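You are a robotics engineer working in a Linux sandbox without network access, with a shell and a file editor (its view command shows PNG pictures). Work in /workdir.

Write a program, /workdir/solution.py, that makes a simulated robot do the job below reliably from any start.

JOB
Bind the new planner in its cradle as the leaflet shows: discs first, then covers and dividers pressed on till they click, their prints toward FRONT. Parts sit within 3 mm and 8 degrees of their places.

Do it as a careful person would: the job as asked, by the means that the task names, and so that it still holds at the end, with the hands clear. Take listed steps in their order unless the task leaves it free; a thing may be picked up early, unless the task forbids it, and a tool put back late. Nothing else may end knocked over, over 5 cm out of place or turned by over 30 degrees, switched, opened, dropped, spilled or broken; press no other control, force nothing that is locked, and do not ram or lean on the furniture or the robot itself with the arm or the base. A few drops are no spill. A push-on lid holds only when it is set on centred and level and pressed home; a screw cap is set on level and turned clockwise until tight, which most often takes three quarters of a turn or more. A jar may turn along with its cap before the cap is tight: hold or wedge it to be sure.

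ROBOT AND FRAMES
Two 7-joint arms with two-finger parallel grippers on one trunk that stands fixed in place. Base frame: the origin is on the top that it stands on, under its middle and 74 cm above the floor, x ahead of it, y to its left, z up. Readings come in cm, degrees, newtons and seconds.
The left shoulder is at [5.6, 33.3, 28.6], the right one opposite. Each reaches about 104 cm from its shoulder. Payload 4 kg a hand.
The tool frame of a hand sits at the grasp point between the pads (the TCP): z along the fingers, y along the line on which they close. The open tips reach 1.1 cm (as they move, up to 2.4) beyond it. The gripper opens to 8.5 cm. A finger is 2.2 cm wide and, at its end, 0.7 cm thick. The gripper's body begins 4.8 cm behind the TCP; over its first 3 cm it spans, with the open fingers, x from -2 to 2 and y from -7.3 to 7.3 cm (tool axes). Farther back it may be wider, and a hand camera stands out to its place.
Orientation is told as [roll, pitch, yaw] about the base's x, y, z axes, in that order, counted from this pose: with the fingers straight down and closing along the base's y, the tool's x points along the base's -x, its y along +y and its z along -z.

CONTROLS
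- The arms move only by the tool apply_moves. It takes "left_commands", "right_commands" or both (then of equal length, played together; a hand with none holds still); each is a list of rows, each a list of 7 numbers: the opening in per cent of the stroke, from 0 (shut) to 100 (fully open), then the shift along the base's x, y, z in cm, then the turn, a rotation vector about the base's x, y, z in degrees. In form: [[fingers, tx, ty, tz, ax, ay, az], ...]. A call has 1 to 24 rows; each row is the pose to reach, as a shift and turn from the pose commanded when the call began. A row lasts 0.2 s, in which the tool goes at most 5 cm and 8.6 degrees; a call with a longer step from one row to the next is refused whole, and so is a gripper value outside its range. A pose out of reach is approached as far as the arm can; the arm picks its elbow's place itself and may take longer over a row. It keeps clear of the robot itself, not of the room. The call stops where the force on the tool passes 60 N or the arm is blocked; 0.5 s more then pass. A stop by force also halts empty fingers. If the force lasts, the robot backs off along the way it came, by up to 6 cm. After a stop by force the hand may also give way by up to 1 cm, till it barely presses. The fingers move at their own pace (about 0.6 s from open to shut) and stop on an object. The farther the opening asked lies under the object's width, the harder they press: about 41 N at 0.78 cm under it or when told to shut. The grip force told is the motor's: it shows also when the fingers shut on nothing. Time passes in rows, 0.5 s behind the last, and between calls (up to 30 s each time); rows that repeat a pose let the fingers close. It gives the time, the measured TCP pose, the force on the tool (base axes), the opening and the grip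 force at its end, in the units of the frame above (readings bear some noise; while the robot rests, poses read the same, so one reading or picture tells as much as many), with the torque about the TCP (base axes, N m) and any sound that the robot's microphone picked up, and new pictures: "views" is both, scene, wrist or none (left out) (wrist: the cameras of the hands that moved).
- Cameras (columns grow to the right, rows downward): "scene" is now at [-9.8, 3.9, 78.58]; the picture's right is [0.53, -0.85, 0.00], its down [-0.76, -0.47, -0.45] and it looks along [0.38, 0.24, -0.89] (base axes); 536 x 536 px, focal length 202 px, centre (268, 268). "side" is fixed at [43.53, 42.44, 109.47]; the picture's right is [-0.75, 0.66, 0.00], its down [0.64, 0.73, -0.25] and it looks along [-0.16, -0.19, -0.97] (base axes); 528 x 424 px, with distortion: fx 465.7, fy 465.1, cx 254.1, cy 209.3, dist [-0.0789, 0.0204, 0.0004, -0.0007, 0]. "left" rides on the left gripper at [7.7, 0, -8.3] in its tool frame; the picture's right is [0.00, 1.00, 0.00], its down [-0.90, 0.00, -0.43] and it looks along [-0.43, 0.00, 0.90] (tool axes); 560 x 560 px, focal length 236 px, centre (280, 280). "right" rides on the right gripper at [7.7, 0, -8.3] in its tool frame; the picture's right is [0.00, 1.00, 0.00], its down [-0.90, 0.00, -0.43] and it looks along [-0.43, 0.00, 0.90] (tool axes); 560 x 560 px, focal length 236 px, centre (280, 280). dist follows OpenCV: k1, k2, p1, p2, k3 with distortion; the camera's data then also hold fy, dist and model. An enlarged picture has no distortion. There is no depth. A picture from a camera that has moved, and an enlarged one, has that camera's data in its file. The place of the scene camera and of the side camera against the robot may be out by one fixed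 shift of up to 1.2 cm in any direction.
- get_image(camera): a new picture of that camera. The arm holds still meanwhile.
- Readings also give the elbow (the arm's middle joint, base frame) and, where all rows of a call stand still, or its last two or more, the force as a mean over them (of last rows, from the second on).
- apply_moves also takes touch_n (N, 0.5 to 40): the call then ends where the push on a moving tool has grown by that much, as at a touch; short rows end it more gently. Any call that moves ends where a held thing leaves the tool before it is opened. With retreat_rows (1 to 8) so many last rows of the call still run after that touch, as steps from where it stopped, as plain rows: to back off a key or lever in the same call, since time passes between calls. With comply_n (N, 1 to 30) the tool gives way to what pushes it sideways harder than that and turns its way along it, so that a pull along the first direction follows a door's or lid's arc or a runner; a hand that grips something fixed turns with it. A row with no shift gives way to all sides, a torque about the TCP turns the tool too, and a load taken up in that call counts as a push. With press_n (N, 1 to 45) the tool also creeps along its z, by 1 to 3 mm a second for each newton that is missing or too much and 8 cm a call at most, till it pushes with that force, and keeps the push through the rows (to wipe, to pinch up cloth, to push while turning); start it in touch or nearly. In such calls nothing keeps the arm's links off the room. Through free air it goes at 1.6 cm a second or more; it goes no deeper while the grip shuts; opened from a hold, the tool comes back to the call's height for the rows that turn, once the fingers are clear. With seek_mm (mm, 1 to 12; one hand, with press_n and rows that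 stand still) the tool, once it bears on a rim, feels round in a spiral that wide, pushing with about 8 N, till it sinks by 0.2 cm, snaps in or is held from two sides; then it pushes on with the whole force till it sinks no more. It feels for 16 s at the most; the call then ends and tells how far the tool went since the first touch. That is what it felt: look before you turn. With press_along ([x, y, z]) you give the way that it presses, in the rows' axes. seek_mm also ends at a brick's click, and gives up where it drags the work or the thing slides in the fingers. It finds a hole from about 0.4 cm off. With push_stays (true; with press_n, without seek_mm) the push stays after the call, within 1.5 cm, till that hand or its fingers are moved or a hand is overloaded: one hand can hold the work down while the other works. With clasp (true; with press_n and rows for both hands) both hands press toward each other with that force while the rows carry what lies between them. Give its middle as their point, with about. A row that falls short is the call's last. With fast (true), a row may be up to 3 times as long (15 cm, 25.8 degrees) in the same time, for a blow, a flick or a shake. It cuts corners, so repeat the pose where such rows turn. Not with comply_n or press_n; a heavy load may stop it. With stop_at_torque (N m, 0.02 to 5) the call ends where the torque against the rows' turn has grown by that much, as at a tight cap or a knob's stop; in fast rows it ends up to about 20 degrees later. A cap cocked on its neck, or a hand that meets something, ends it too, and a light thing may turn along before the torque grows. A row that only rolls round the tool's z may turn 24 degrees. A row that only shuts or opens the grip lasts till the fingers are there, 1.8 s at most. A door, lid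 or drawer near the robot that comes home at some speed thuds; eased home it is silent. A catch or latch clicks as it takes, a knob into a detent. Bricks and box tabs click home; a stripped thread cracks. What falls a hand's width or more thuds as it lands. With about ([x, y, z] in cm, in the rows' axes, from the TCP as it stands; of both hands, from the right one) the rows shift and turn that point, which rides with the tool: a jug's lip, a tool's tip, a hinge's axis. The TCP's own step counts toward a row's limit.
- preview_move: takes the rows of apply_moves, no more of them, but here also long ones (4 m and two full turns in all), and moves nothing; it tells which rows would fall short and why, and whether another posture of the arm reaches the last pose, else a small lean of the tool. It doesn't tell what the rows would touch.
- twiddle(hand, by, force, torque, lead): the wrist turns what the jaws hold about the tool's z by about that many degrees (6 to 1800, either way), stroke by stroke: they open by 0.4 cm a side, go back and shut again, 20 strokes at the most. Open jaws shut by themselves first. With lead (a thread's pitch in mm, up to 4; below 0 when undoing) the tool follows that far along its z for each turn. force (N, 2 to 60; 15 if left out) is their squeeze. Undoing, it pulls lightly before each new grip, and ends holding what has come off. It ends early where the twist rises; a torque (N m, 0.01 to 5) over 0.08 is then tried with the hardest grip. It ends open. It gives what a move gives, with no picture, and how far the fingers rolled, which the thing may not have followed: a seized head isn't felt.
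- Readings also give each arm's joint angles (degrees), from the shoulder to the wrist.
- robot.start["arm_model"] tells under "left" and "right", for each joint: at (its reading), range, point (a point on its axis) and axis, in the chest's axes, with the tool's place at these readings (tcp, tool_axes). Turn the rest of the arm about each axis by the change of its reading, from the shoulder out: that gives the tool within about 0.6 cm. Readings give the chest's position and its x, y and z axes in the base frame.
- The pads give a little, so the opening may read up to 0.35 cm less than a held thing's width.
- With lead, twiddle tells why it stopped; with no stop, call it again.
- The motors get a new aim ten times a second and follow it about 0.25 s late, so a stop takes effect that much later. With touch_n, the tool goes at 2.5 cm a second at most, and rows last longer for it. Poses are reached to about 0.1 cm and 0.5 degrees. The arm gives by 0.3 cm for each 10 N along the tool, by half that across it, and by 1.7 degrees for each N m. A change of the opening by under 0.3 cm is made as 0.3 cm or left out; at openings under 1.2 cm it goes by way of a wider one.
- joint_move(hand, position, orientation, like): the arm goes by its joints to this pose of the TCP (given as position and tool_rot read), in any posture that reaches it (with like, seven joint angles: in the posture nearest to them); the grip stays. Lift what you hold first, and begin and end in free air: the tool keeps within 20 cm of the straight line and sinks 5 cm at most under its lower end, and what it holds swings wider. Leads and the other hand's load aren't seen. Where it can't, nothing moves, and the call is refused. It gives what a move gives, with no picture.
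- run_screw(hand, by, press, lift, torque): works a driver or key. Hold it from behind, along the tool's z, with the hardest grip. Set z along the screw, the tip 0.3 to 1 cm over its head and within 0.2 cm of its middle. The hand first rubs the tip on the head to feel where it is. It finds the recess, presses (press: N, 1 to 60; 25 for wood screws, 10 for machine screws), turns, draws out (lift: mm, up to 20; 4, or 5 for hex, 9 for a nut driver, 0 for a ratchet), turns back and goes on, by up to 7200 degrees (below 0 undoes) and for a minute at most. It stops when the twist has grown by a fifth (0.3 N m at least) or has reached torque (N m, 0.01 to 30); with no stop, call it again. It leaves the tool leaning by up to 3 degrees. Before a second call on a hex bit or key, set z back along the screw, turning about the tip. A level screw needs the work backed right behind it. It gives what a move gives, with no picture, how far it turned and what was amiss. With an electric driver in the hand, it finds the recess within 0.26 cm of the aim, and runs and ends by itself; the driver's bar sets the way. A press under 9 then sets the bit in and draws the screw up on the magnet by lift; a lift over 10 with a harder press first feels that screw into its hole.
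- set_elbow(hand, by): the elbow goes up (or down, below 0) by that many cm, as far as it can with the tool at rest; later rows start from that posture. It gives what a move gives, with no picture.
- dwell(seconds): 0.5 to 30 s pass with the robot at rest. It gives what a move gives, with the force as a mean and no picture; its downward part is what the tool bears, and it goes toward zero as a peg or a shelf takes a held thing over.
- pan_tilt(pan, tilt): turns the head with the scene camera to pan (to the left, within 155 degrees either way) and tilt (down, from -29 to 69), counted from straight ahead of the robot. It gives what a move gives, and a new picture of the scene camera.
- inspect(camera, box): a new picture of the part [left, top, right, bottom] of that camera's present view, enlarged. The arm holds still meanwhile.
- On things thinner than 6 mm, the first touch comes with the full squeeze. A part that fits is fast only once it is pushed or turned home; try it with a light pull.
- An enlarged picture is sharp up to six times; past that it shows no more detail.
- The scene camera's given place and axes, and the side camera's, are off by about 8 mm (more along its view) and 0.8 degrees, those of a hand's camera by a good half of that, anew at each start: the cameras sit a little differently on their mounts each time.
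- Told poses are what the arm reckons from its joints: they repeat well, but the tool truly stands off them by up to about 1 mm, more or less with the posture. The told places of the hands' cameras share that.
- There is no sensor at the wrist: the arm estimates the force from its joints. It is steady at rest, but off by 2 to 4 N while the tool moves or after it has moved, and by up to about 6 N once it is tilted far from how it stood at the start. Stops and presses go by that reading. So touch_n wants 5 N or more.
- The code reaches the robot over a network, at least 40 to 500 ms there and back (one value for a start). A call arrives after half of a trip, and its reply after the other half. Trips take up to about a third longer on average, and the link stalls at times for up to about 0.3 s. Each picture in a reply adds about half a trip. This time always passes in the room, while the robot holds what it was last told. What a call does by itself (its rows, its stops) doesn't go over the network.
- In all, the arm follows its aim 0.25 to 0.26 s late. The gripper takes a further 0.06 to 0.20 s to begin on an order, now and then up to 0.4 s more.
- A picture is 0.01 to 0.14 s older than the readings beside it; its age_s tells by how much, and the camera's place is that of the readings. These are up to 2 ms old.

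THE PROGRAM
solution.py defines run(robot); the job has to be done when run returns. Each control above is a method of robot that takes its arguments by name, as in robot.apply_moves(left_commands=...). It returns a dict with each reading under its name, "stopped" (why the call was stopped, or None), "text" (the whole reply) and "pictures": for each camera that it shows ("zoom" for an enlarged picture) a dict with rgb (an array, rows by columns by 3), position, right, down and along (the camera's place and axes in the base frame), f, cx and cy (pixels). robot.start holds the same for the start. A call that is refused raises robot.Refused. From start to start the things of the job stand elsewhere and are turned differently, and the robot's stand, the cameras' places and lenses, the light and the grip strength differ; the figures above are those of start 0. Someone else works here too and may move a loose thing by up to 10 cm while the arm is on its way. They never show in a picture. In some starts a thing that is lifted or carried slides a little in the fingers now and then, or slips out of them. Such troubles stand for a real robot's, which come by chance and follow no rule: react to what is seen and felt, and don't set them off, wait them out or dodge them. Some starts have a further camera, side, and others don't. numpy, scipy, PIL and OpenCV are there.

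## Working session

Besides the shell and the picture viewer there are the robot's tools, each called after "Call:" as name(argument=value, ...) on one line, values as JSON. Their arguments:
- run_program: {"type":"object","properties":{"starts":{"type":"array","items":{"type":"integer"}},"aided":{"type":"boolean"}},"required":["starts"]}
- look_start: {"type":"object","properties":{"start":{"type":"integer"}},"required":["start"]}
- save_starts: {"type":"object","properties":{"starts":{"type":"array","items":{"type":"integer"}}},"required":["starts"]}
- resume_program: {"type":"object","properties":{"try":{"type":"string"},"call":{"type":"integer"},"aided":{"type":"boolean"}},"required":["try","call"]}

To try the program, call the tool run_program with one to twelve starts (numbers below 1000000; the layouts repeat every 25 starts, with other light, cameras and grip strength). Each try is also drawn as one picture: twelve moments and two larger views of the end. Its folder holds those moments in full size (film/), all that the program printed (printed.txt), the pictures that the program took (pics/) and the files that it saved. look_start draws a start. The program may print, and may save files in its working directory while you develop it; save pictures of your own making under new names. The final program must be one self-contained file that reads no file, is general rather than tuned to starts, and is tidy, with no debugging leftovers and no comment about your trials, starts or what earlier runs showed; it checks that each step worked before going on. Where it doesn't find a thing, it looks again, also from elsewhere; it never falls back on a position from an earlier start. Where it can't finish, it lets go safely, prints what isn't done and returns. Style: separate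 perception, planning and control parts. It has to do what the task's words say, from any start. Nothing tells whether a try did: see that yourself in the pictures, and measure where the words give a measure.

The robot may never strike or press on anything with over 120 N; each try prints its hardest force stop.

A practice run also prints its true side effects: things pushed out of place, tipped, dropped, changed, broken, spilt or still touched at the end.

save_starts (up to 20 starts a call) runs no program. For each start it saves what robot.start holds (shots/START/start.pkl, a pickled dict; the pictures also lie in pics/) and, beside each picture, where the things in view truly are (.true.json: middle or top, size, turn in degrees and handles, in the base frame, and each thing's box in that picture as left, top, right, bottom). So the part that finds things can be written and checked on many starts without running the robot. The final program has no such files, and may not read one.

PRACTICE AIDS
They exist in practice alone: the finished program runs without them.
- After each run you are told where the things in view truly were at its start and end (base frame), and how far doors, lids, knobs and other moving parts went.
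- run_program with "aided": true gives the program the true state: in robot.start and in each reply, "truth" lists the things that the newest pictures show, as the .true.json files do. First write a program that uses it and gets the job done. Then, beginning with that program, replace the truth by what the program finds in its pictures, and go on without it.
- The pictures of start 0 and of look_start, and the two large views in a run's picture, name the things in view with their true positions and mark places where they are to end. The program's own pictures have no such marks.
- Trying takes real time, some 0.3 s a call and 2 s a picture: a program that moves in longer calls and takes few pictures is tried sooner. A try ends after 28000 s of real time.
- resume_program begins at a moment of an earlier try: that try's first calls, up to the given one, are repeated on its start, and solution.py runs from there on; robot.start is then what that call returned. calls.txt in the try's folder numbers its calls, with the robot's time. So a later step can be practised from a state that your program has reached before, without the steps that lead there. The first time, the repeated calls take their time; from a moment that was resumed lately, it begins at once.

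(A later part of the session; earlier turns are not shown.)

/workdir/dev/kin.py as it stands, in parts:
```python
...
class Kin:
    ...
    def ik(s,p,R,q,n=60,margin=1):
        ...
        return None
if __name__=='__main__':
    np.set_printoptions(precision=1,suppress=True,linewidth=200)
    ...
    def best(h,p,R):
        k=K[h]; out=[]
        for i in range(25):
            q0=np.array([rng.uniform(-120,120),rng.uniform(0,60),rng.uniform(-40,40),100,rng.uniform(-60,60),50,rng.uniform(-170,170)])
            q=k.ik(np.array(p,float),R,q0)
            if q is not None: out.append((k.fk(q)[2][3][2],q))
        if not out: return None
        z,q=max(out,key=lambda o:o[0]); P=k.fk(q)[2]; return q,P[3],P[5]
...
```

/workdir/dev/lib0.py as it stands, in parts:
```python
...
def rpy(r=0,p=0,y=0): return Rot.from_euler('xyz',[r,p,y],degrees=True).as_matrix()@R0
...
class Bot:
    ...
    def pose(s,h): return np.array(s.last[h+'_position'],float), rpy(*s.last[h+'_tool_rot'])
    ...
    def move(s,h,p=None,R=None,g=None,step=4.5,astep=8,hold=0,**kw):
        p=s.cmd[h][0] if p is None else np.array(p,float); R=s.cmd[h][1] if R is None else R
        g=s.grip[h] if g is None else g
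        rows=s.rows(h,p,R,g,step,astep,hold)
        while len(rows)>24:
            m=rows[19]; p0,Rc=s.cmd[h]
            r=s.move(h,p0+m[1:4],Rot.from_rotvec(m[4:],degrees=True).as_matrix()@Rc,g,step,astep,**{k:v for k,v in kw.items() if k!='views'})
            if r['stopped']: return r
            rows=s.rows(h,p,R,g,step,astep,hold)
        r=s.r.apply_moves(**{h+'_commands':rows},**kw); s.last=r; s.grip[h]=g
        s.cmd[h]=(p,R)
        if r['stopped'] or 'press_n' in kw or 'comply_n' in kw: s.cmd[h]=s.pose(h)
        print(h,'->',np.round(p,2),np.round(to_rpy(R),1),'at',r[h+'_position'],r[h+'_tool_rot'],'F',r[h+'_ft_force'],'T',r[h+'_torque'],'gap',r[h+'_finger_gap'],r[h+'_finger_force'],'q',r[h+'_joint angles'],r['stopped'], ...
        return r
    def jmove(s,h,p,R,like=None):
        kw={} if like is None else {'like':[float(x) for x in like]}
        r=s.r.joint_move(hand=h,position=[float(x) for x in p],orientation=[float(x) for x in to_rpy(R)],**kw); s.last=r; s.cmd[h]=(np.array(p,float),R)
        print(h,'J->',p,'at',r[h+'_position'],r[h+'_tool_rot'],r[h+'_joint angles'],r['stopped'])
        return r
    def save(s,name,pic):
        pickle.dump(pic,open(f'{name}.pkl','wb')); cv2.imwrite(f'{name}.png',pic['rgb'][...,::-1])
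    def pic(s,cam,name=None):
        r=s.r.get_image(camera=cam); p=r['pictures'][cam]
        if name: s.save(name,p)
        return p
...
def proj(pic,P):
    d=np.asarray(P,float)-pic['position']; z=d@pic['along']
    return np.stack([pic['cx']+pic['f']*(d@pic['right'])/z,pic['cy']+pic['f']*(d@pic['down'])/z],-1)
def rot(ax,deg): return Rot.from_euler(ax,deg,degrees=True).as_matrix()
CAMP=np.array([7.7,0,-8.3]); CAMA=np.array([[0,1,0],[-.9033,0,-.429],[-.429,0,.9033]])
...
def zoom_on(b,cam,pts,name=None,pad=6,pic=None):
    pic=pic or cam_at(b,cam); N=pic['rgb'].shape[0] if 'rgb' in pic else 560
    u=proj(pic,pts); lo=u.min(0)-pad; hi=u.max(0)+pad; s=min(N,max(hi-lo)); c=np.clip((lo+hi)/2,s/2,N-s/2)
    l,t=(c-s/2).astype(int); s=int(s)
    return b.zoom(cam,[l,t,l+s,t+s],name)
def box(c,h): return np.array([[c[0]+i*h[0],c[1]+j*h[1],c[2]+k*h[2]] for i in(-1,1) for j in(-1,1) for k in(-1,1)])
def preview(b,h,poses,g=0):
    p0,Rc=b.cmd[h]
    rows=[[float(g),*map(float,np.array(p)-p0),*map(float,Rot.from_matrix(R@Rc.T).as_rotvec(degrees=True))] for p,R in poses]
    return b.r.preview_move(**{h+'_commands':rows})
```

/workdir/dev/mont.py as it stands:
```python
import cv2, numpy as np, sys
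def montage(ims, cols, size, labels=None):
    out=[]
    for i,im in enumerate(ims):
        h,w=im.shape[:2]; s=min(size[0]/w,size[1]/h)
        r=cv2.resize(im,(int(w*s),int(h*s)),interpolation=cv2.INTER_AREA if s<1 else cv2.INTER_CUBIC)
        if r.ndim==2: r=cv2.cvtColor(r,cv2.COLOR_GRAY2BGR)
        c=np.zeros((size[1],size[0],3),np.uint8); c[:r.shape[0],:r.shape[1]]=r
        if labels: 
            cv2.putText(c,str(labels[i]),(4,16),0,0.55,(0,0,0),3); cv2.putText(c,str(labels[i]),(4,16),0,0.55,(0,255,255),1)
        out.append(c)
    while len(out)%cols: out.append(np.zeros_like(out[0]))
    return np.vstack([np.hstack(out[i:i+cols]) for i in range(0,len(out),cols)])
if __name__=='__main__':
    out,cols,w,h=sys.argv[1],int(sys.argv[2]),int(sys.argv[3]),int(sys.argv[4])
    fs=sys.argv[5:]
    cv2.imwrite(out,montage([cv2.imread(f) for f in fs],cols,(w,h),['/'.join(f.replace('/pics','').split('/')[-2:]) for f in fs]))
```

View /workdir/dev/m.png

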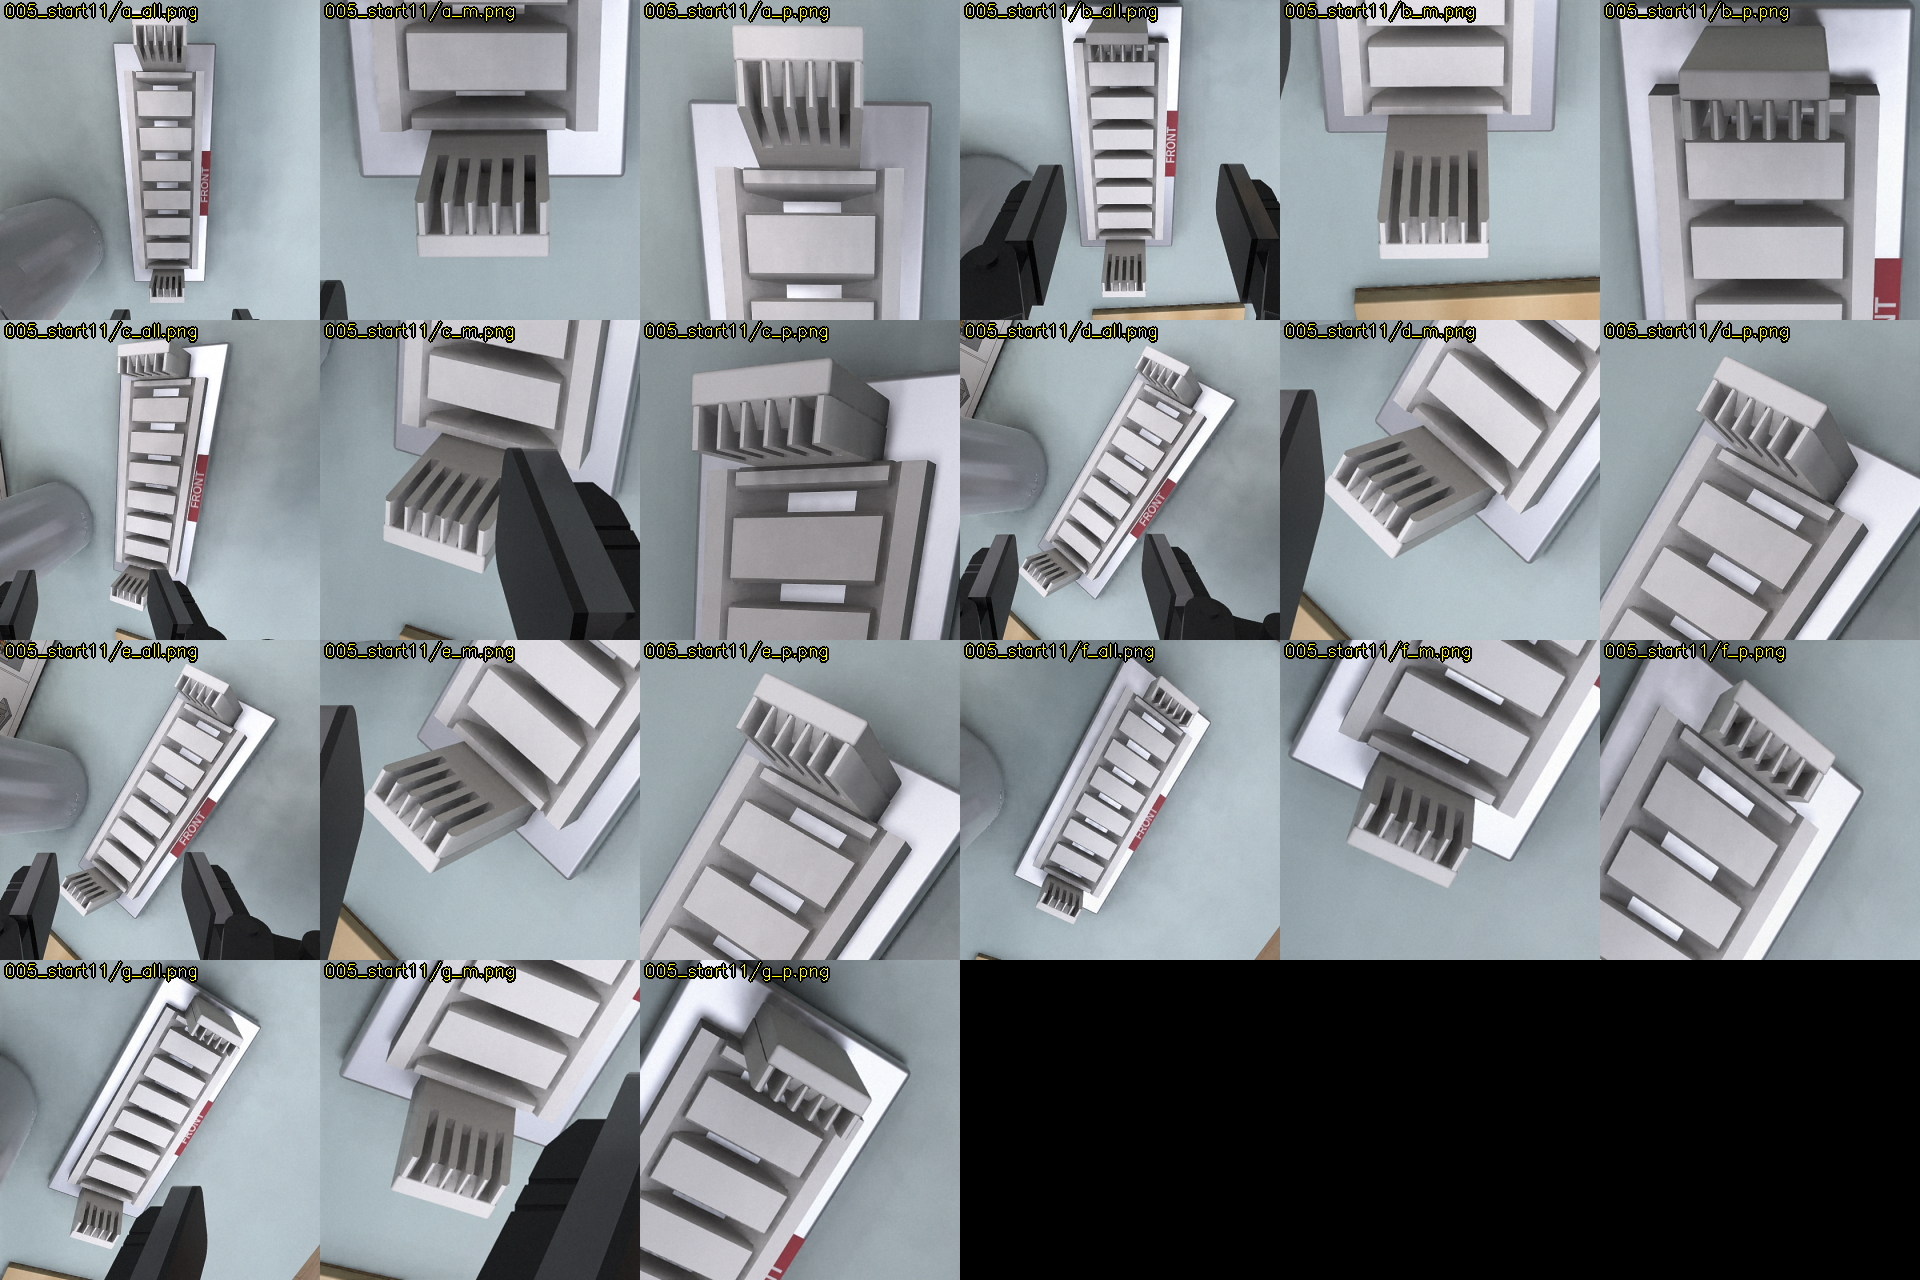

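```bash
cd /workdir; r=runs/005_start11; python3 dev/mont.py dev/m.png 3 560 560 $r/a_all.png $r/a_p.png $r/d_p.png $r/c_p.png $r/e_m.png $r/b_m.png
```

```text
(no output)
```

View /workdir/dev/m.png

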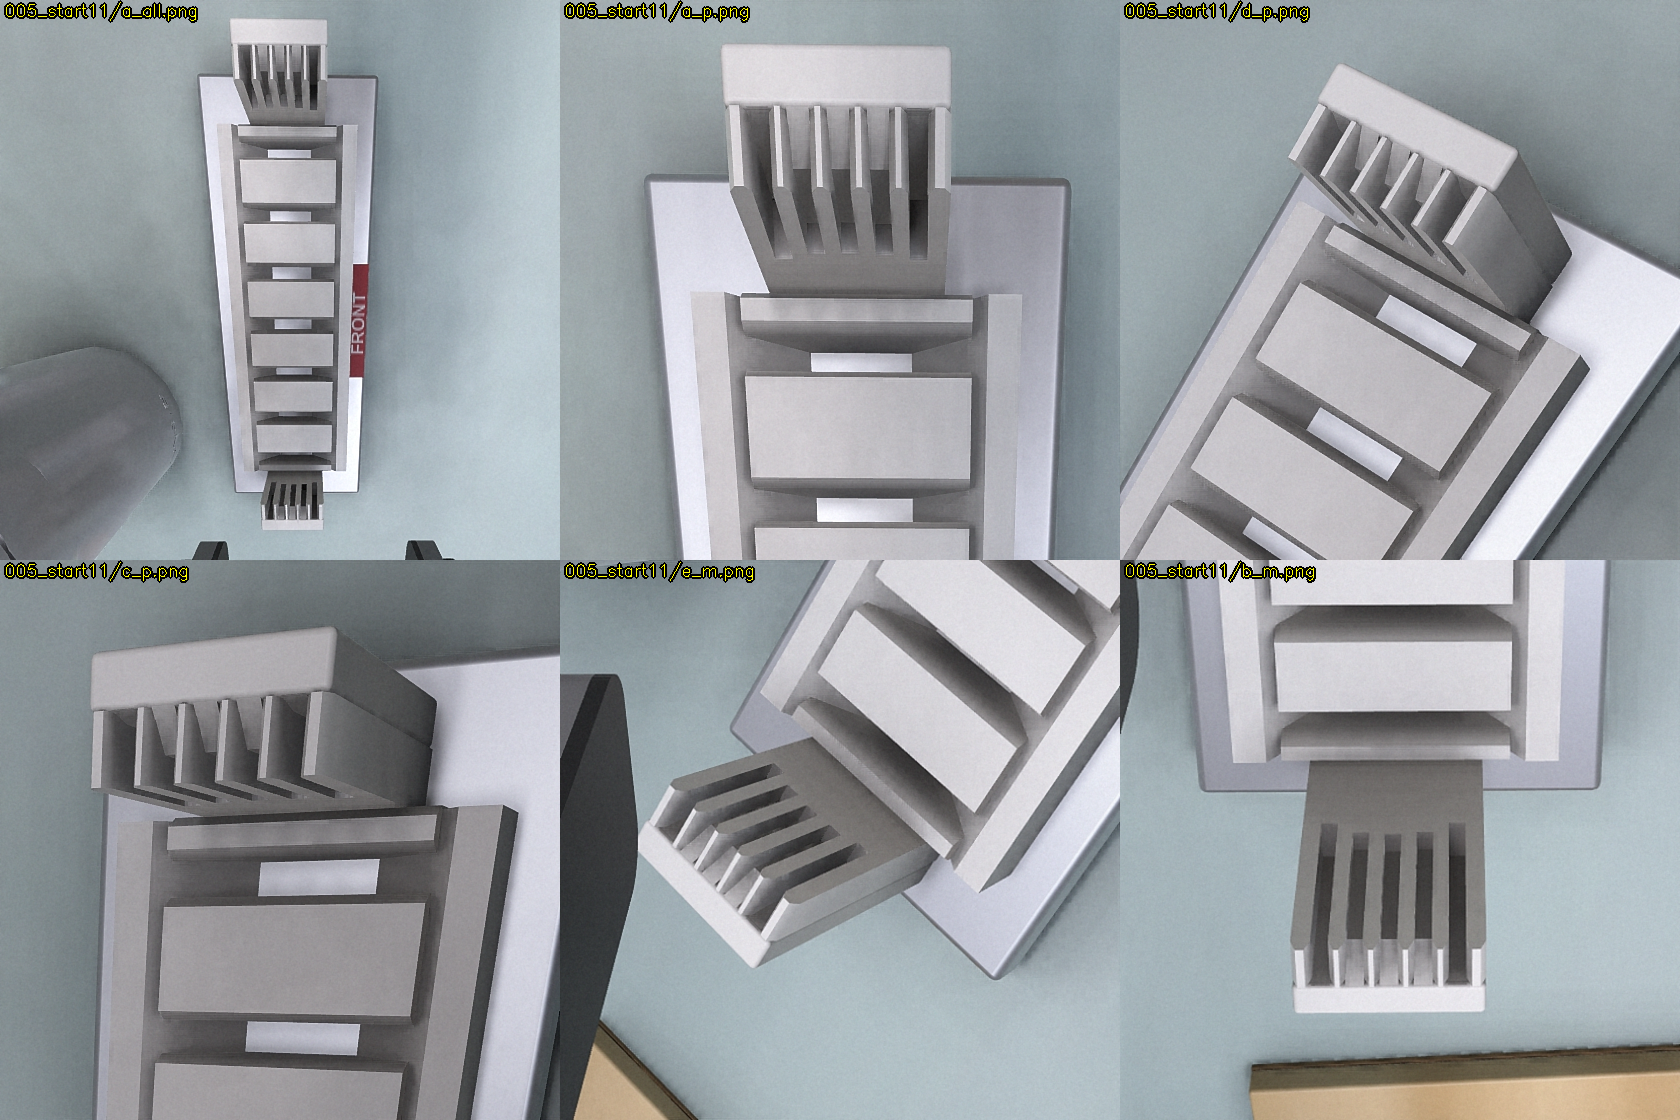

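```bash
cd /workdir; cat > dev/geo.py <<'E'
import sys,glob; sys.path.insert(0,'dev')
from lib0 import *
from mont import montage
from scipy.optimize import least_squares
from scipy.ndimage import map_coordinates, gaussian_filter
np.set_printoptions(precision=3,suppress=True,linewidth=200)
r='runs/005_start11/'
L=lambda n:pickle.load(open(r+n+'.pkl','rb'))
def cor(p,m):
    A=np.array([p['right'],p['down'],p['along']]); q=dict(p); q['position']=p['position']+m[3:6]@A
    A=Rot.from_rotvec(m[:3],degrees=True).as_matrix()@A; q['right'],q['down'],q['along']=A; return q
C=np.array([18,-27,0.])
# hand-picked corners
obs={'a_p':{'post_bo':(163,44),'post_fo':(390,46),'post_bi':(164,104),'post_fi':(391,107),'blk_bo':(185,376),'blk_fo':(411,377),'blk_bi':(191,478),'blk_fi':(410,479),'pl_b':(85,176),'pl_f':(511,180),'rail_f':(461,294),'rail_b':(131,293),'rib2':(259,186),'rib3':(301,187),'rib1':(217,186),'rib4':(343,187),'gr4':(358,258),'gr0':(226,256),'fl_b':(251,353),'fl_f':(352,354)},
'd_p':{'post_bo':(218,63),'post_fo':(397,149),'post_bi':(195,102),'post_fi':(375,193),'blk_bo':(184,281),'blk_fo':(368,390),'blk_bi':(136,359),'blk_fi':(319,472),'rail_f':(458,353),'rail_b':(174,202),'rib1':(201,174),'rib2':(232,190),'rib3':(264,207),'rib4':(296,224),'fl_b':(269,295),'fl_f':(355,345)},
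'c_p':{'post_bo':(93,93),'post_fo':(335,66),'post_fi':(331,131),'post_bi':(92,151),'blk_bo':(164,347),'blk_fo':(424,343),'blk_bi':(159,449),'blk_fi':(411,455),'rail_f':(500,246),'rail_b':(118,263),'rib1':(136,225),'rib2':(176,223),'rib3':(218,221),'rib4':(260,218),'fl_b':(260,303),'fl_f':(379,299)},
'a_all':{'post_bo':(231,20),'post_fo':(327,20),'blk_bo':(240,159),'blk_fo':(336,160),'pl_b':(198,74),'pl_f':(378,75),'mpl_b':(235,493),'mpl_f':(359,493),'mpost_bo':(263,529),'mpost_fo':(323,529),'mblk_bo':(258,452),'mblk_fo':(331,452),'lab_p':(368,264),'lab_m':(363,377)},
'b_m':{'mpost_bo':(174,452),'mpost_fo':(364,451),'mblk_bo':(158,151),'mblk_fo':(391,150),'mpl_b':(79,231),'mpl_f':(480,230),'mgr4':(337,263),'mgr0':(208,264)},
'e_m':{'mpost_bo':(76,286),'mpost_fo':(194,408),'mblk_bo':(257,111),'mblk_fo':(414,253),'mpl_b':(169,170),'mpl_f':(437,421),'mgr4':(300,288),'mgr0':(215,205)}}
known={'pl_b':(-4.25,10.75),'pl_f':(4.25,10.75),'mpl_b':(-4.25,-10.75),'mpl_f':(4.25,-10.75)}
names=sorted({k for o in obs.values() for k in o if sum(k in q for q in obs.values())>1}); P={n:L(n) for n in obs}
def res(x):
    X=dict(zip(names,x[6:].reshape(-1,3))); e=[x[:6]*.3]
    for n,o in obs.items():
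        p=cor(P[n],x[:6])
        for k,u in o.items():
            if k in X: e.append(proj(p,C+X[k])-u-.5)
    for k,v in known.items(): e.append((X[k][:2]-v)*30)
    return np.concatenate(e)
x=least_squares(res,np.r_[np.zeros(6),np.tile([0,0,3.],len(names))],loss='soft_l1').x
print(x[:6],np.abs(res(x)).mean())
for n,v in zip(names,x[6:].reshape(-1,3)): print(n,v)
def onz(p,u,z):
    d=p['along']+(u[0]-p['cx'])/p['f']*p['right']+(u[1]-p['cy'])/p['f']*p['down']; return p['position']+d*(z-p['position'][2])/d[2]-C
p=cor(P['a_all'],x); print(onz(p,(368,264),1.2),onz(p,(363,377),1.2),onz(p,(352,264),1.2))
np.save('dev/m11.npy',x[:6])
E
python3 dev/geo.py
```

```text
[ 0.403 -1.373 -0.4   -0.34   0.365 -0.11 ] 0.5873918067288493
blk_bi [-2.312  5.524  2.522]
blk_bo [-2.292  7.206  2.593]
blk_fi [2.225 5.523 2.637]
blk_fo [2.203 7.189 2.798]
fl_b [-1.071  7.909  1.173]
fl_f [1.04  7.905 1.198]
mblk_bo [-2.285 -7.18   2.776]
mblk_fo [ 2.215 -7.235  2.768]
mgr0 [-1.281 -8.497  4.421]
mgr4 [ 1.14  -8.607  4.332]
mpl_b [ -4.243 -10.763   1.08 ]
mpl_f [  4.229 -10.734   1.216]
mpost_bo [ -1.751 -10.204   7.148]
mpost_fo [  1.6   -10.125   7.27 ]
pl_b [-4.246 10.752  0.85 ]
pl_f [ 4.228 10.757  0.999]
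post_bi [-1.774  9.491  7.126]
post_bo [-1.74  10.13   7.168]
post_fi [1.618 9.493 7.138]
post_fo [ 1.584 10.164  7.148]
rail_b [-3.231  8.474  2.65 ]
rail_f [3.154 8.51  2.694]
rib1 [-1.045  8.579  7.123]
rib2 [-0.403  8.567  7.205]
rib3 [0.234 8.553 7.254]
rib4 [0.869 8.549 7.312]
[4.118 3.005 1.2  ] [ 4.14  -3.001  1.2  ] [3.247 2.999 1.2  ]
```

```bash
cd /workdir; python3 - <<'E'
s=open('dev/kin.py').read()
s=s[s.index('def rod'):s.index("if __name__")]
open('dev/lib1.py','w').write(s+'''
def posture(k,p,R):
    w=p-31*R[:,2]-k.P[0]; sg=k.A[0][2]; best=None
    q1=np.degrees(np.arctan2(w[1],w[0]))*sg
    for q7 in (0,-120,120):
        q=np.array([q1,20,0,110,0,60,q7],float)
        for i in range(4):
            q[2]=0; q=k.ik(p,R,q)
            if q is None: break
        if q is not None and (best is None or abs(q[2])+abs(q[4])<abs(best[2])+abs(best[4])): best=q
    return best
''')
s=open('dev/lib0.py').read()
s=s.replace("""[l for l in r['text'].split('\\n') if not l.startswith(('left_','right_','time_s','chest','head','truth'))]""","""[l for l in r['text'].split('\\n') if not l.startswith(('left_','right_','time_s','chest','head','truth')) and 'allow a turn' not in l]""")
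open('dev/lib0.py','w').write(s)
E
cat > dev/e4.py <<'E'
def run(robot):
    b=Bot(robot); T=robot.start['truth']
    C=np.array([t for t in T if t['name']=='binding cradle'][0]['centre']); C[2]=0
    h,o=('left','right') if C[1]>0 else ('right','left'); k=Kin(robot.start,h); ko=Kin(robot.start,o); sg=1 if o=='left' else -1
    def J(p,R,hh=h):
        p=np.array(p,float); q=posture(k if hh==h else ko,p,R); print('like',np.round(q)); return b.jmove(hh,p,R,q)
    def tr(sel,tag):
        print('   TRUTH',tag,[(t['name'][:5],t['centre'],t['yaw'],t['tilt']) for t in b.last['truth'] if sel(t)])
    sc=robot.start['pictures']['scene']
    def snap(n,z=4,hz=5): zoom_on(b,'scene',box(C+[0,0,z],[4,11,hz]),n,pic=sc)
    J([45,sg*45,35],rpy(0,0,180),o)
    D=[t for t in T if 'binding disc' in t['name']]; D.sort(key=lambda t:-t['centre'][0])
    Rd=rot('y',30)@rpy(0,0,180)
    J(np.array(D[0]['centre'])+[5,0,15],Rd)
    for slot in (0,6,1,5,2,4,3):
        d=[t for t in D if t['name'].startswith('red' if slot%2 else 'gold')][0]; D.remove(d)
        Y=rot('z',(d['yaw']+90)%180-90); c=np.array(d['centre']); end=slot in(0,6)
        tip=np.array([0.8,0,0])+1.1*Rd[:,0] if end else -0.5*Rd[:,2]
        off=tip-2.35*Rd[:,2]
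        b.move(h,c+Y@off+[0,0,5],Y@Rd,g=22)
        b.move(h,c+Y@off,step=2); b.move(h,g=0)
        b.move(h,c+Y@off+[0,0,8])
        near=lambda t:'binding disc' in t['name'] and np.linalg.norm(np.array(t['centre'])-b.pose(h)[0])<8
        tgt=C+[0,(slot-3)*2.54,3.4]+(np.array([1,0,1.1]) if end else np.array([0,0,.15]))
        b.move(h,tgt+off+[0,0,7],Rd); tr(near,tgt+[0,0,7])
        b.move(h,tgt+off+[0,0,2]); b.move(h,tgt+off,touch_n=8,step=.5); tr(near,tgt)
        if end: snap(f'd{slot}')
        b.move(h,g=14); tr(near,'rel')
        b.move(h,b.cmd[h][0]-3*Rd[:,2]); b.move(h,b.cmd[h][0]+[0,0,5])
    snap('discs'); tr(lambda t:'binding disc' in t['name'],'all')
    b.move(h,b.cmd[h][0]+[8,0,15])
    Rs=rpy(0,0,-90)
    J(C+[6,25,30],Rs)
    for roll in (-30,-15,0,15,30,45):
        for v,u in ((-1.27,-6),(-1.27,0),(-1.27,6),(0,0),(.64,-6)):
            R=rot('x',-roll)@Rs; p=C+[v,u,16.4]-2.35*R[:,2]
            r=preview(b,h,[(p+[8,0,8],R),(p+[0,0,6],R),(p+[0,0,1],R),(p,R)],8)
            print(roll,v,u,r['text'][:170])
E
cat dev/lib0.py dev/lib1.py dev/e4.py > solution.py
```

```text
(no output)
```

Call:
run_program(starts=[9], aided=true)

```text
start 9: the program ran to its end; ended at 126 s after 107 calls; force stops 0; side effects: none; picture: runs/006_start9/film.png
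truly, at the start (base frame, cm): binding cradle middle [18.0, 33.0, 3.6], turned 90.0 degrees; gold binding disc middle [25.5, 9.7, 3.0], turned -172.0 degrees; red binding disc middle [27.4, -3.7, 3.0], turned -172.0 degrees; gold binding disc middle [17.9, 6.4, 3.0], turned -172.0 degrees; red binding disc middle [18.5, 1.9, 3.0], turned -172.0 degrees; gold binding disc middle [26.7, 0.8, 3.0], turned -172.0 degrees; red binding disc middle [26.1, 5.2, 3.0], turned -172.0 degrees; gold binding disc middle [19.1, -2.5, 3.0], turned -172.0 degrees; plain cover middle [25.9, 63.5, 7.2], turned 81.0 degrees; december divider middle [17.6, 64.9, 7.4], turned 81.0 degrees; november divider middle [29.7, 62.9, 7.3], turned 81.0 degrees; october divider middle [13.1, 65.6, 7.4], turned 81.0 degrees; floral cover middle [21.7, 64.2, 7.2], turned 81.0 degrees; disc board middle [22.4, 2.5, 1.0], turned 98.0 degrees; cover rack middle [21.6, 64.2, 1.7], turned 81.0 degrees; binding leaflet middle [-12.5, 37.1, 13.3], turned 97.0 degrees
truly, at the end (base frame, cm): binding cradle middle [18.0, 33.0, 3.6], turned 90.0 degrees; gold binding disc middle [18.0, 40.6, 3.4], turned 1.0 degrees; red binding disc middle [18.2, 27.9, 3.4], turned -180.0 degrees; gold binding disc middle [18.2, 35.5, 3.4], turned -180.0 degrees; red binding disc middle [18.2, 33.0, 3.4], turned 180.0 degrees; gold binding disc middle [17.9, 25.4, 3.4], turned 0.0 degrees; red binding disc middle [18.1, 38.1, 3.4], turned 179.0 degrees; gold binding disc middle [18.1, 30.5, 3.4], turned -180.0 degrees; plain cover middle [25.9, 63.5, 7.2], turned 81.0 degrees; december divider middle [17.6, 64.9, 7.4], turned 81.0 degrees; november divider middle [29.7, 62.9, 7.3], turned 81.0 degrees; october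 divider middle [13.1, 65.6, 7.4], turned 81.0 degrees; floral cover middle [21.7, 64.2, 7.2], turned 81.0 degrees; cover rack middle [21.6, 64.2, 1.7], turned 81.0 degrees
 [  0. -30. 180.] at [28.92, 32.99, 28.65] [-0.1, -29.8, -180.0] F [-0.5, -0.2, -2.9] T [0.1, 0.05, 0.03] gap 1.19 0.2 q [10.4, 13.8, 13.2, 102.7, -1.5, 93.6, 3.5] None []
like [-54.   1.   1. 107.  -0.  72. -35.]
left J-> [24. 58. 30.] at [23.96, 58.02, 30.06] [0.0, -0.3, -90.0] [-42.5, 1.1, 12.6, 106.8, -0.5, 72.4, -34.8] None
-30 -1.27 -6 every row is in reach
-30 -1.27 0 every row is in reach
-30 -1.27 6 left hand would fall short: row 2, 3, 4 (row 2: the arm would meet the robot's body; short by 1.5 cm and 0.0 degrees; no clear posture reaches the last pose from here; it
-30 0 0 every row is in reach
-30 0.64 -6 every row is in reach
-15 -1.27 -6 every row is in reach
-15 -1.27 0 left hand would fall short: row 3, 4 (row 3: the arm would meet the robot's body; short by 4.8 cm and 0.0 degrees; no clear posture reaches the last pose from here; it do
-15 -1.27 6 left hand would fall short: row 3, 4 (row 3: joint 4 at its end (1 is at the shoulder); short by 0.8 cm and 0.0 degrees; no clear posture reaches the last pose from here;
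-15 0 0 every row is in reach
-15 0.64 -6 every row is in reach
0 -1.27 -6 every row is in reach
0 -1.27 0 left hand would fall short: row 2, 3, 4 (row 2: the arm would meet the robot's body; short by 1.4 cm and 0.0 degrees; no clear posture reaches the last pose from here; it
0 -1.27 6 every row is in reach
0 0 0 every row is in reach
0 0.64 -6 every row is in reach
15 -1.27 -6 left hand would fall short: row 3, 4 (row 3: joint 4 at its end (1 is at the shoulder); short by 1.2 cm and 0.0 degrees; no clear posture reaches the last pose from here;
15 -1.27 0 left hand would fall short: row 2, 3, 4 (row 2: the arm would meet the robot's body; short by 0.9 cm and 0.0 degrees; no clear posture reaches the last pose from here; it
15 -1.27 6 every row is in reach
15 0 0 every row is in reach
15 0.64 -6 every row is in reach
30 -1.27 -6 left hand would fall short: row 2, 3, 4 (row 2: the arm would meet the robot's body; short by 1.9 cm and 0.0 degrees; no clear posture reaches the last pose from here; it
30 -1.27 0 every row is in reach
30 -1.27 6 every row is in reach
30 0 0 every row is in reach
30 0.64 -6 every row is in reach
45 -1.27 -6 left hand would fall short: row 2, 3, 4 (row 2: the arm would meet the robot's body; short by 2.1 cm and 0.0 degrees; no clear posture reaches the last pose from here; it
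45 -1.27 0 every row is in reach
45 -1.27 6 every row is in reach
45 0 0 every row is in reach
45 0.64 -6 every row is in reach
```

```bash
cd /workdir; r=$(ls -d runs/* | tail -1); head -16 $r/printed.txt | cut -c1-300; grep -E "TRUTH|reach," $r/printed.txt | cut -c1-330; tail -30 $r/printed.txt | cut -c1-150; tail -1 $r/calls.txt; python3 dev/mont.py dev/m.png 3 536 536 $r/d*.png
```

```text
like [-17.  13.  -0.  83.   0.  83.  17.]
right J-> [ 45. -45.  35.] at [44.98, -45.09, 34.99] [-0.1, 0.0, 180.0] [-16.6, 13.1, 1.2, 83.4, -0.4, 83.5, 17.7] None
like [ 41.  42.   0.  77. -19.  85. -35.]
left J-> [32.4 -3.7 18. ] at [32.37, -3.7, 17.99] [0.1, -30.1, -180.0] [40.8, 41.9, -0.4, 76.9, -19.2, 85.0, -35.5] None
left -> [29.6   1.21  9.49] [   0.  -30. -172.] at [29.58, 1.28, 9.5] [-0.2, -30.1, -171.7] F [-1.2, -1.1, -0.5] T [0.14, -0.15, 0.06] gap 1.89 0.0 q [37.1, 42.0, 0.0, 96.7, -23.0, 65.5, -31.2] None []
left -> [29.6   1.21  4.49] [   0.  -30. -172.] at [29.62, 1.2, 4.44] [-0.2, -30.1, -171.9] F [-1.8, 0.0, -0.5] T [0.05, -0.1, 0.08] gap 1.89 0.0 q [36.8, 47.5, -0.6, 97.6, -23.8, 59.4, -28.7] None []
left -> [29.6   1.21  4.49] [   0.  -30. -172.] at [29.62, 1.2, 4.45] [-0.2, -30.0, -171.8] F [-1.3, 0.1, -0.3] T [0.02, -0.03, 0.08] gap 0.53 33.3 q [36.8, 47.5, -0.6, 97.6, -23.8, 59.3, -28.7] None []
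left -> [29.6   1.21 12.49] [   0.  -30. -172.] at [29.57, 1.24, 12.54] [-0.3, -30.0, -171.8] F [-2.1, 0.8, -0.3] T [0.03, -0.12, -0.03] gap 0.49 32.7 q [37.1, 39.0, -0.1, 95.3, -22.1, 69.4, -33.1] None []
left -> [21.93 25.38 12.99] [  0. -30. 180.] at [21.8, 25.45, 13.07] [0.3, -29.9, -179.8] F [0.7, -0.6, 0.2] T [0.23, 0.14, -0.05] gap 0.49 33.5 q [16.5, 23.1, 4.5, 127.4, -9.3, 59.2, -5.3] None []
   TRUTH [19.   25.38 11.5 ] [('gold ', [18.9, 25.4, 11.6], -168.0, 90)]
left -> [21.93 25.38  7.99] [  0. -30. 180.] at [21.93, 25.4, 7.98] [0.0, -29.9, -179.9] F [-0.8, 0.0, -0.6] T [0.12, -0.08, 0.03] gap 0.49 33.2 q [17.4, 31.3, 5.3, 129.5, -11.6, 49.3, -2.2] None []
left -> [21.93 25.38  5.99] [  0. -30. 180.] at [21.93, 25.42, 5.97] [0.0, -29.9, -180.0] F [-1.1, -0.3, 0.2] T [0.0, -0.13, 0.0] gap 0.49 33.0 q [16.9, 34.7, 4.7, 130.2, -12.4, 45.3, -1.2] None []
   TRUTH [19.   25.38  4.5 ] [('gold ', [19.0, 25.4, 4.5], -176.0, 90)]
left -> [21.93 25.38  5.99] [  0. -30. 180.] at [21.93, 25.42, 5.98] [0.0, -29.9, -180.0] F [-1.2, -0.4, 0.2] T [0.01, -0.13, -0.01] gap 1.19 0.0 q [16.9, 34.7, 4.7, 130.2, -12.4, 45.3, -1.2] None []
   TRUTH rel [('gold ', [17.9, 25.3, 3.4], 1.0, 89)]
left -> [23.43 25.38  8.58] [  0. -30. 180.] at [23.47, 25.38, 8.62] [0.0, -29.7, -179.9] F [0.2, -1.6, -2.1] T [0.37, 0.21, -0.1] gap 1.19 0.0 q [17.0, 31.1, 5.6, 126.8, -10.9, 52.1, -2.5] None []
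   TRUTH [19.   25.38 11.5 ] [('gold ', [18.9, 25.4, 11.6], -168.0, 90)]
   TRUTH [19.   25.38  4.5 ] [('gold ', [19.0, 25.4, 4.5], -176.0, 90)]
   TRUTH rel [('gold ', [17.9, 25.3, 3.4], 1.0, 89)]
   TRUTH [19.   40.62 11.5 ] [('gold ', [19.0, 40.6, 11.5], 174.0, 90)]
   TRUTH [19.   40.62  4.5 ] [('gold ', [19.0, 40.6, 4.4], 176.0, 90)]
   TRUTH rel [('gold ', [18.0, 40.6, 3.4], 1.0, 90)]
   TRUTH [18.   27.92 10.55] [('red b', [18.0, 27.9, 10.4], -176.0, 90)]
   TRUTH [18.   27.92  3.55] [('red b', [18.1, 27.9, 3.5], -176.0, 90), ('gold ', [17.9, 25.4, 3.4], 0.0, 90)]
   TRUTH rel [('red b', [18.2, 27.9, 3.4], -180.0, 90), ('gold ', [17.9, 25.4, 3.4], 0.0, 90)]
   TRUTH [18.   38.08 10.55] [('red b', [18.1, 38.1, 10.5], -175.0, 90)]
   TRUTH [18.   38.08  3.55] [('gold ', [18.0, 40.6, 3.4], 1.0, 90), ('red b', [18.1, 38.1, 3.5], -176.0, 90)]
   TRUTH rel [('gold ', [18.0, 40.6, 3.4], 1.0, 90), ('red b', [18.1, 38.1, 3.4], 179.0, 90)]
   TRUTH [18.   30.46 10.55] [('gold ', [18.1, 30.4, 10.5], -172.0, 90)]
   TRUTH [18.   30.46  3.55] [('red b', [18.2, 27.9, 3.4], -180.0, 90), ('gold ', [17.9, 25.4, 3.4], 0.0, 90), ('gold ', [18.1, 30.4, 3.5], -179.0, 90)]
   TRUTH rel [('red b', [18.2, 27.9, 3.4], -180.0, 90), ('gold ', [17.9, 25.4, 3.4], 0.0, 90), ('gold ', [18.1, 30.5, 3.4], -180.0, 90)]
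   TRUTH [18.   35.54 10.55] [('gold ', [18.0, 35.5, 10.5], 178.0, 90)]
   TRUTH [18.   35.54  3.55] [('gold ', [18.0, 40.6, 3.4], 1.0, 90), ('gold ', [18.0, 35.6, 3.6], -179.0, 90), ('red b', [18.1, 38.1, 3.4], 179.0, 90), ('gold ', [18.1, 30.5, 3.4], -180.0, 90)]
   TRUTH rel [('gold ', [18.0, 40.6, 3.4], 1.0, 90), ('gold ', [18.2, 35.5, 3.4], -180.0, 90), ('red b', [18.1, 38.1, 3.4], 179.0, 90), ('gold ', [18.1, 30.5, 3.4], -180.0, 90)]
   TRUTH [18.   33.   10.55] [('red b', [18.0, 33.0, 10.6], 179.0, 90)]
   TRUTH [18.   33.    3.55] [('red b', [18.2, 27.9, 3.4], -180.0, 90), ('gold ', [18.2, 35.5, 3.4], -180.0, 90), ('red b', [18.1, 33.0, 3.5], -177.0, 90), ('red b', [18.1, 38.1, 3.4], 179.0, 90), ('gold ', [18.1, 30.5, 3.4], -180.0, 90)]
   TRUTH rel [('red b', [18.2, 27.9, 3.4], -180.0, 90), ('gold ', [18.2, 35.5, 3.4], -180.0, 90), ('red b', [18.2, 33.0, 3.4], 180.0, 90), ('red b', [18.1, 38.1, 3.4], 179.0, 90), ('gold ', [18.1, 30.5, 3.4], -180.0, 90)]
   TRUTH all [('gold ', [18.0, 40.6, 3.4], 1.0, 90), ('red b', [18.2, 27.9, 3.4], -180.0, 90), ('gold ', [18.2, 35.5, 3.4], -180.0, 90), ('red b', [18.2, 33.0, 3.4], 180.0, 90), ('gold ', [17.9, 25.4, 3.4], 0.0, 90), ('red b', [18.1, 38.1, 3.4], 179.0, 90), ('gold ', [18.1, 30.5, 3.4], -180.0, 90)]
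-30 -1.27 -6 every row is in reach
-30 -1.27 0 every row is in reach
-30 -1.27 6 left hand would fall short: row 2, 3, 4 (row 2: the arm would meet the robot's body; short by 1.5 cm and 0.0 degrees; no clear posture rea
-30 0 0 every row is in reach
-30 0.64 -6 every row is in reach
-15 -1.27 -6 every row is in reach
-15 -1.27 0 left hand would fall short: row 3, 4 (row 3: the arm would meet the robot's body; short by 4.8 cm and 0.0 degrees; no clear posture reache
-15 -1.27 6 left hand would fall short: row 3, 4 (row 3: joint 4 at its end (1 is at the shoulder); short by 0.8 cm and 0.0 degrees; no clear posture 
-15 0 0 every row is in reach
-15 0.64 -6 every row is in reach
0 -1.27 -6 every row is in reach
0 -1.27 0 left hand would fall short: row 2, 3, 4 (row 2: the arm would meet the robot's body; short by 1.4 cm and 0.0 degrees; no clear posture reach
0 -1.27 6 every row is in reach
0 0 0 every row is in reach
0 0.64 -6 every row is in reach
15 -1.27 -6 left hand would fall short: row 3, 4 (row 3: joint 4 at its end (1 is at the shoulder); short by 1.2 cm and 0.0 degrees; no clear posture 
15 -1.27 0 left hand would fall short: row 2, 3, 4 (row 2: the arm would meet the robot's body; short by 0.9 cm and 0.0 degrees; no clear posture reac
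15 -1.27 6 every row is in reach
15 0 0 every row is in reach
15 0.64 -6 every row is in reach
30 -1.27 -6 left hand would fall short: row 2, 3, 4 (row 2: the arm would meet the robot's body; short by 1.9 cm and 0.0 degrees; no clear posture rea
30 -1.27 0 every row is in reach
30 -1.27 6 every row is in reach
30 0 0 every row is in reach
30 0.64 -6 every row is in reach
45 -1.27 -6 left hand would fall short: row 2, 3, 4 (row 2: the arm would meet the robot's body; short by 2.1 cm and 0.0 degrees; no clear posture rea
45 -1.27 0 every row is in reach
45 -1.27 6 every row is in reach
45 0 0 every row is in reach
45 0.64 -6 every row is in reach
107 126.1 s preview_move
```

View /workdir/dev/m.png

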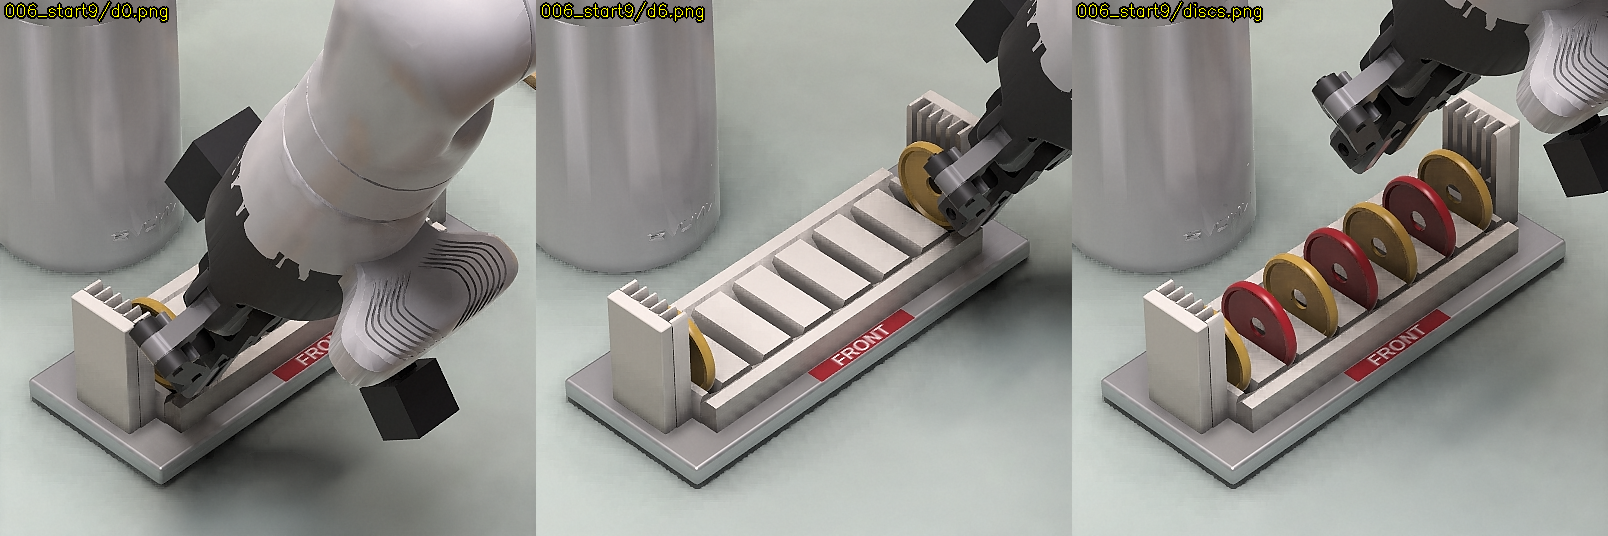

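```bash
cd /workdir; grep -n joint_move runs/006_start9/calls.txt; cat > dev/e5.py <<'E'
def run(robot):
    b=Bot(robot); r=robot.get_image(camera='scene'); T=r['truth']; sc=r['pictures']['scene']
    C=np.array([t for t in T if t['name']=='binding cradle'][0]['centre']); C[2]=0
    h,o=('left','right') if C[1]>0 else ('right','left'); k=Kin(robot.start,h); ko=Kin(robot.start,o); sg=1 if o=='left' else -1
    def J(p,R,hh=h):
        p=np.array(p,float); q=posture(k if hh==h else ko,p,R); return b.jmove(hh,p,R,q)
    def tr(name,tag):
        T=b.last['truth']
        if not any(t['name']==name for t in T): T=robot.get_image(camera='scene')['truth']
        print('   TRUTH',tag,[(t['name'][:5],t['centre'],t['yaw'],t['tilt'],t['foot_top_z']) for t in T if t['name']==name])
    Ro=rot('z',sg*35)@rot('y',55)@rpy(0,0,180); J(C+rot('z',sg*35)@[36,0,20]-Ro@CAMP,Ro,o)
    def snap(n,z=11,hz=11): zoom_on(b,o,box(C+[0,0,z],[2,11,hz]),n)
    b.pic(o,'obs')
    Rs=rpy(0,0,-90)
    for i,(name,u,roll) in enumerate([('plain cover',5,15),('december divider',5.9,10),('november divider',0,15),('october divider',-5.9,-10),('floral cover',5,10)]):
        t=[t for t in T if t['name']==name][0]; H=t['size'][2]; Y=rot('z',t['yaw']-90); c=np.array(t['centre']); c[2]=0.8
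        R=rot('x',-roll)@Rs; off=np.array([0,u,H-1.2])-2.35*R[:,2]
        b.move(h,c+Y@off+[0,0,12],Y@R,g=30); b.move(h,c+Y@off+[0,0,3]); b.pic(h,f's{i}_pre'); b.move(h,c+Y@off,step=1.5); b.move(h,g=0)
        b.move(h,c+Y@off+[0,0,15]); 
        tgt=C+[(i-2)*.635,0,0]+off
        b.move(h,tgt+[3,15,15.8],R); b.move(h,tgt+[0,0,15.8]); b.move(h,tgt+[0,0,8]); tr(name,tgt-off+[0,0,8+H/2])
        b.pic(h,f's{i}_own'); snap(f's{i}_a')
        b.move(h,tgt+[0,0,6.1],touch_n=6,step=.5); tr(name,'in')
        b.move(h,g=12); tr(name,'rel'); b.move(h,b.cmd[h][0]+[0,0,2.5]); snap(f's{i}_b')
        b.move(h,g=0)
        up=0 if 'cover' in name else np.sign(u)*4.5
        R=rot('x',-30 if i==0 else -roll)@Rs
        b.move(h,C+[(i-2)*.635,up,H+5.6+1.3]-2.35*R[:,2],R)
        for j in range(3):
            b.move(h,b.cmd[h][0]-[0,0,1.5],touch_n=[6,15,15][j],step=.4); tr(name,f'press{j}')
            if 'click' in b.last['text']: break
        snap(f's{i}_c')
        b.move(h,b.cmd[h][0]+[0,0,8]); tr(name,'end')
E
cat dev/lib0.py dev/lib1.py dev/e5.py > solution.py
```

```text
1:1 6.4 s joint_move
2:2 12.2 s joint_move
77:77 121.7 s joint_move
```

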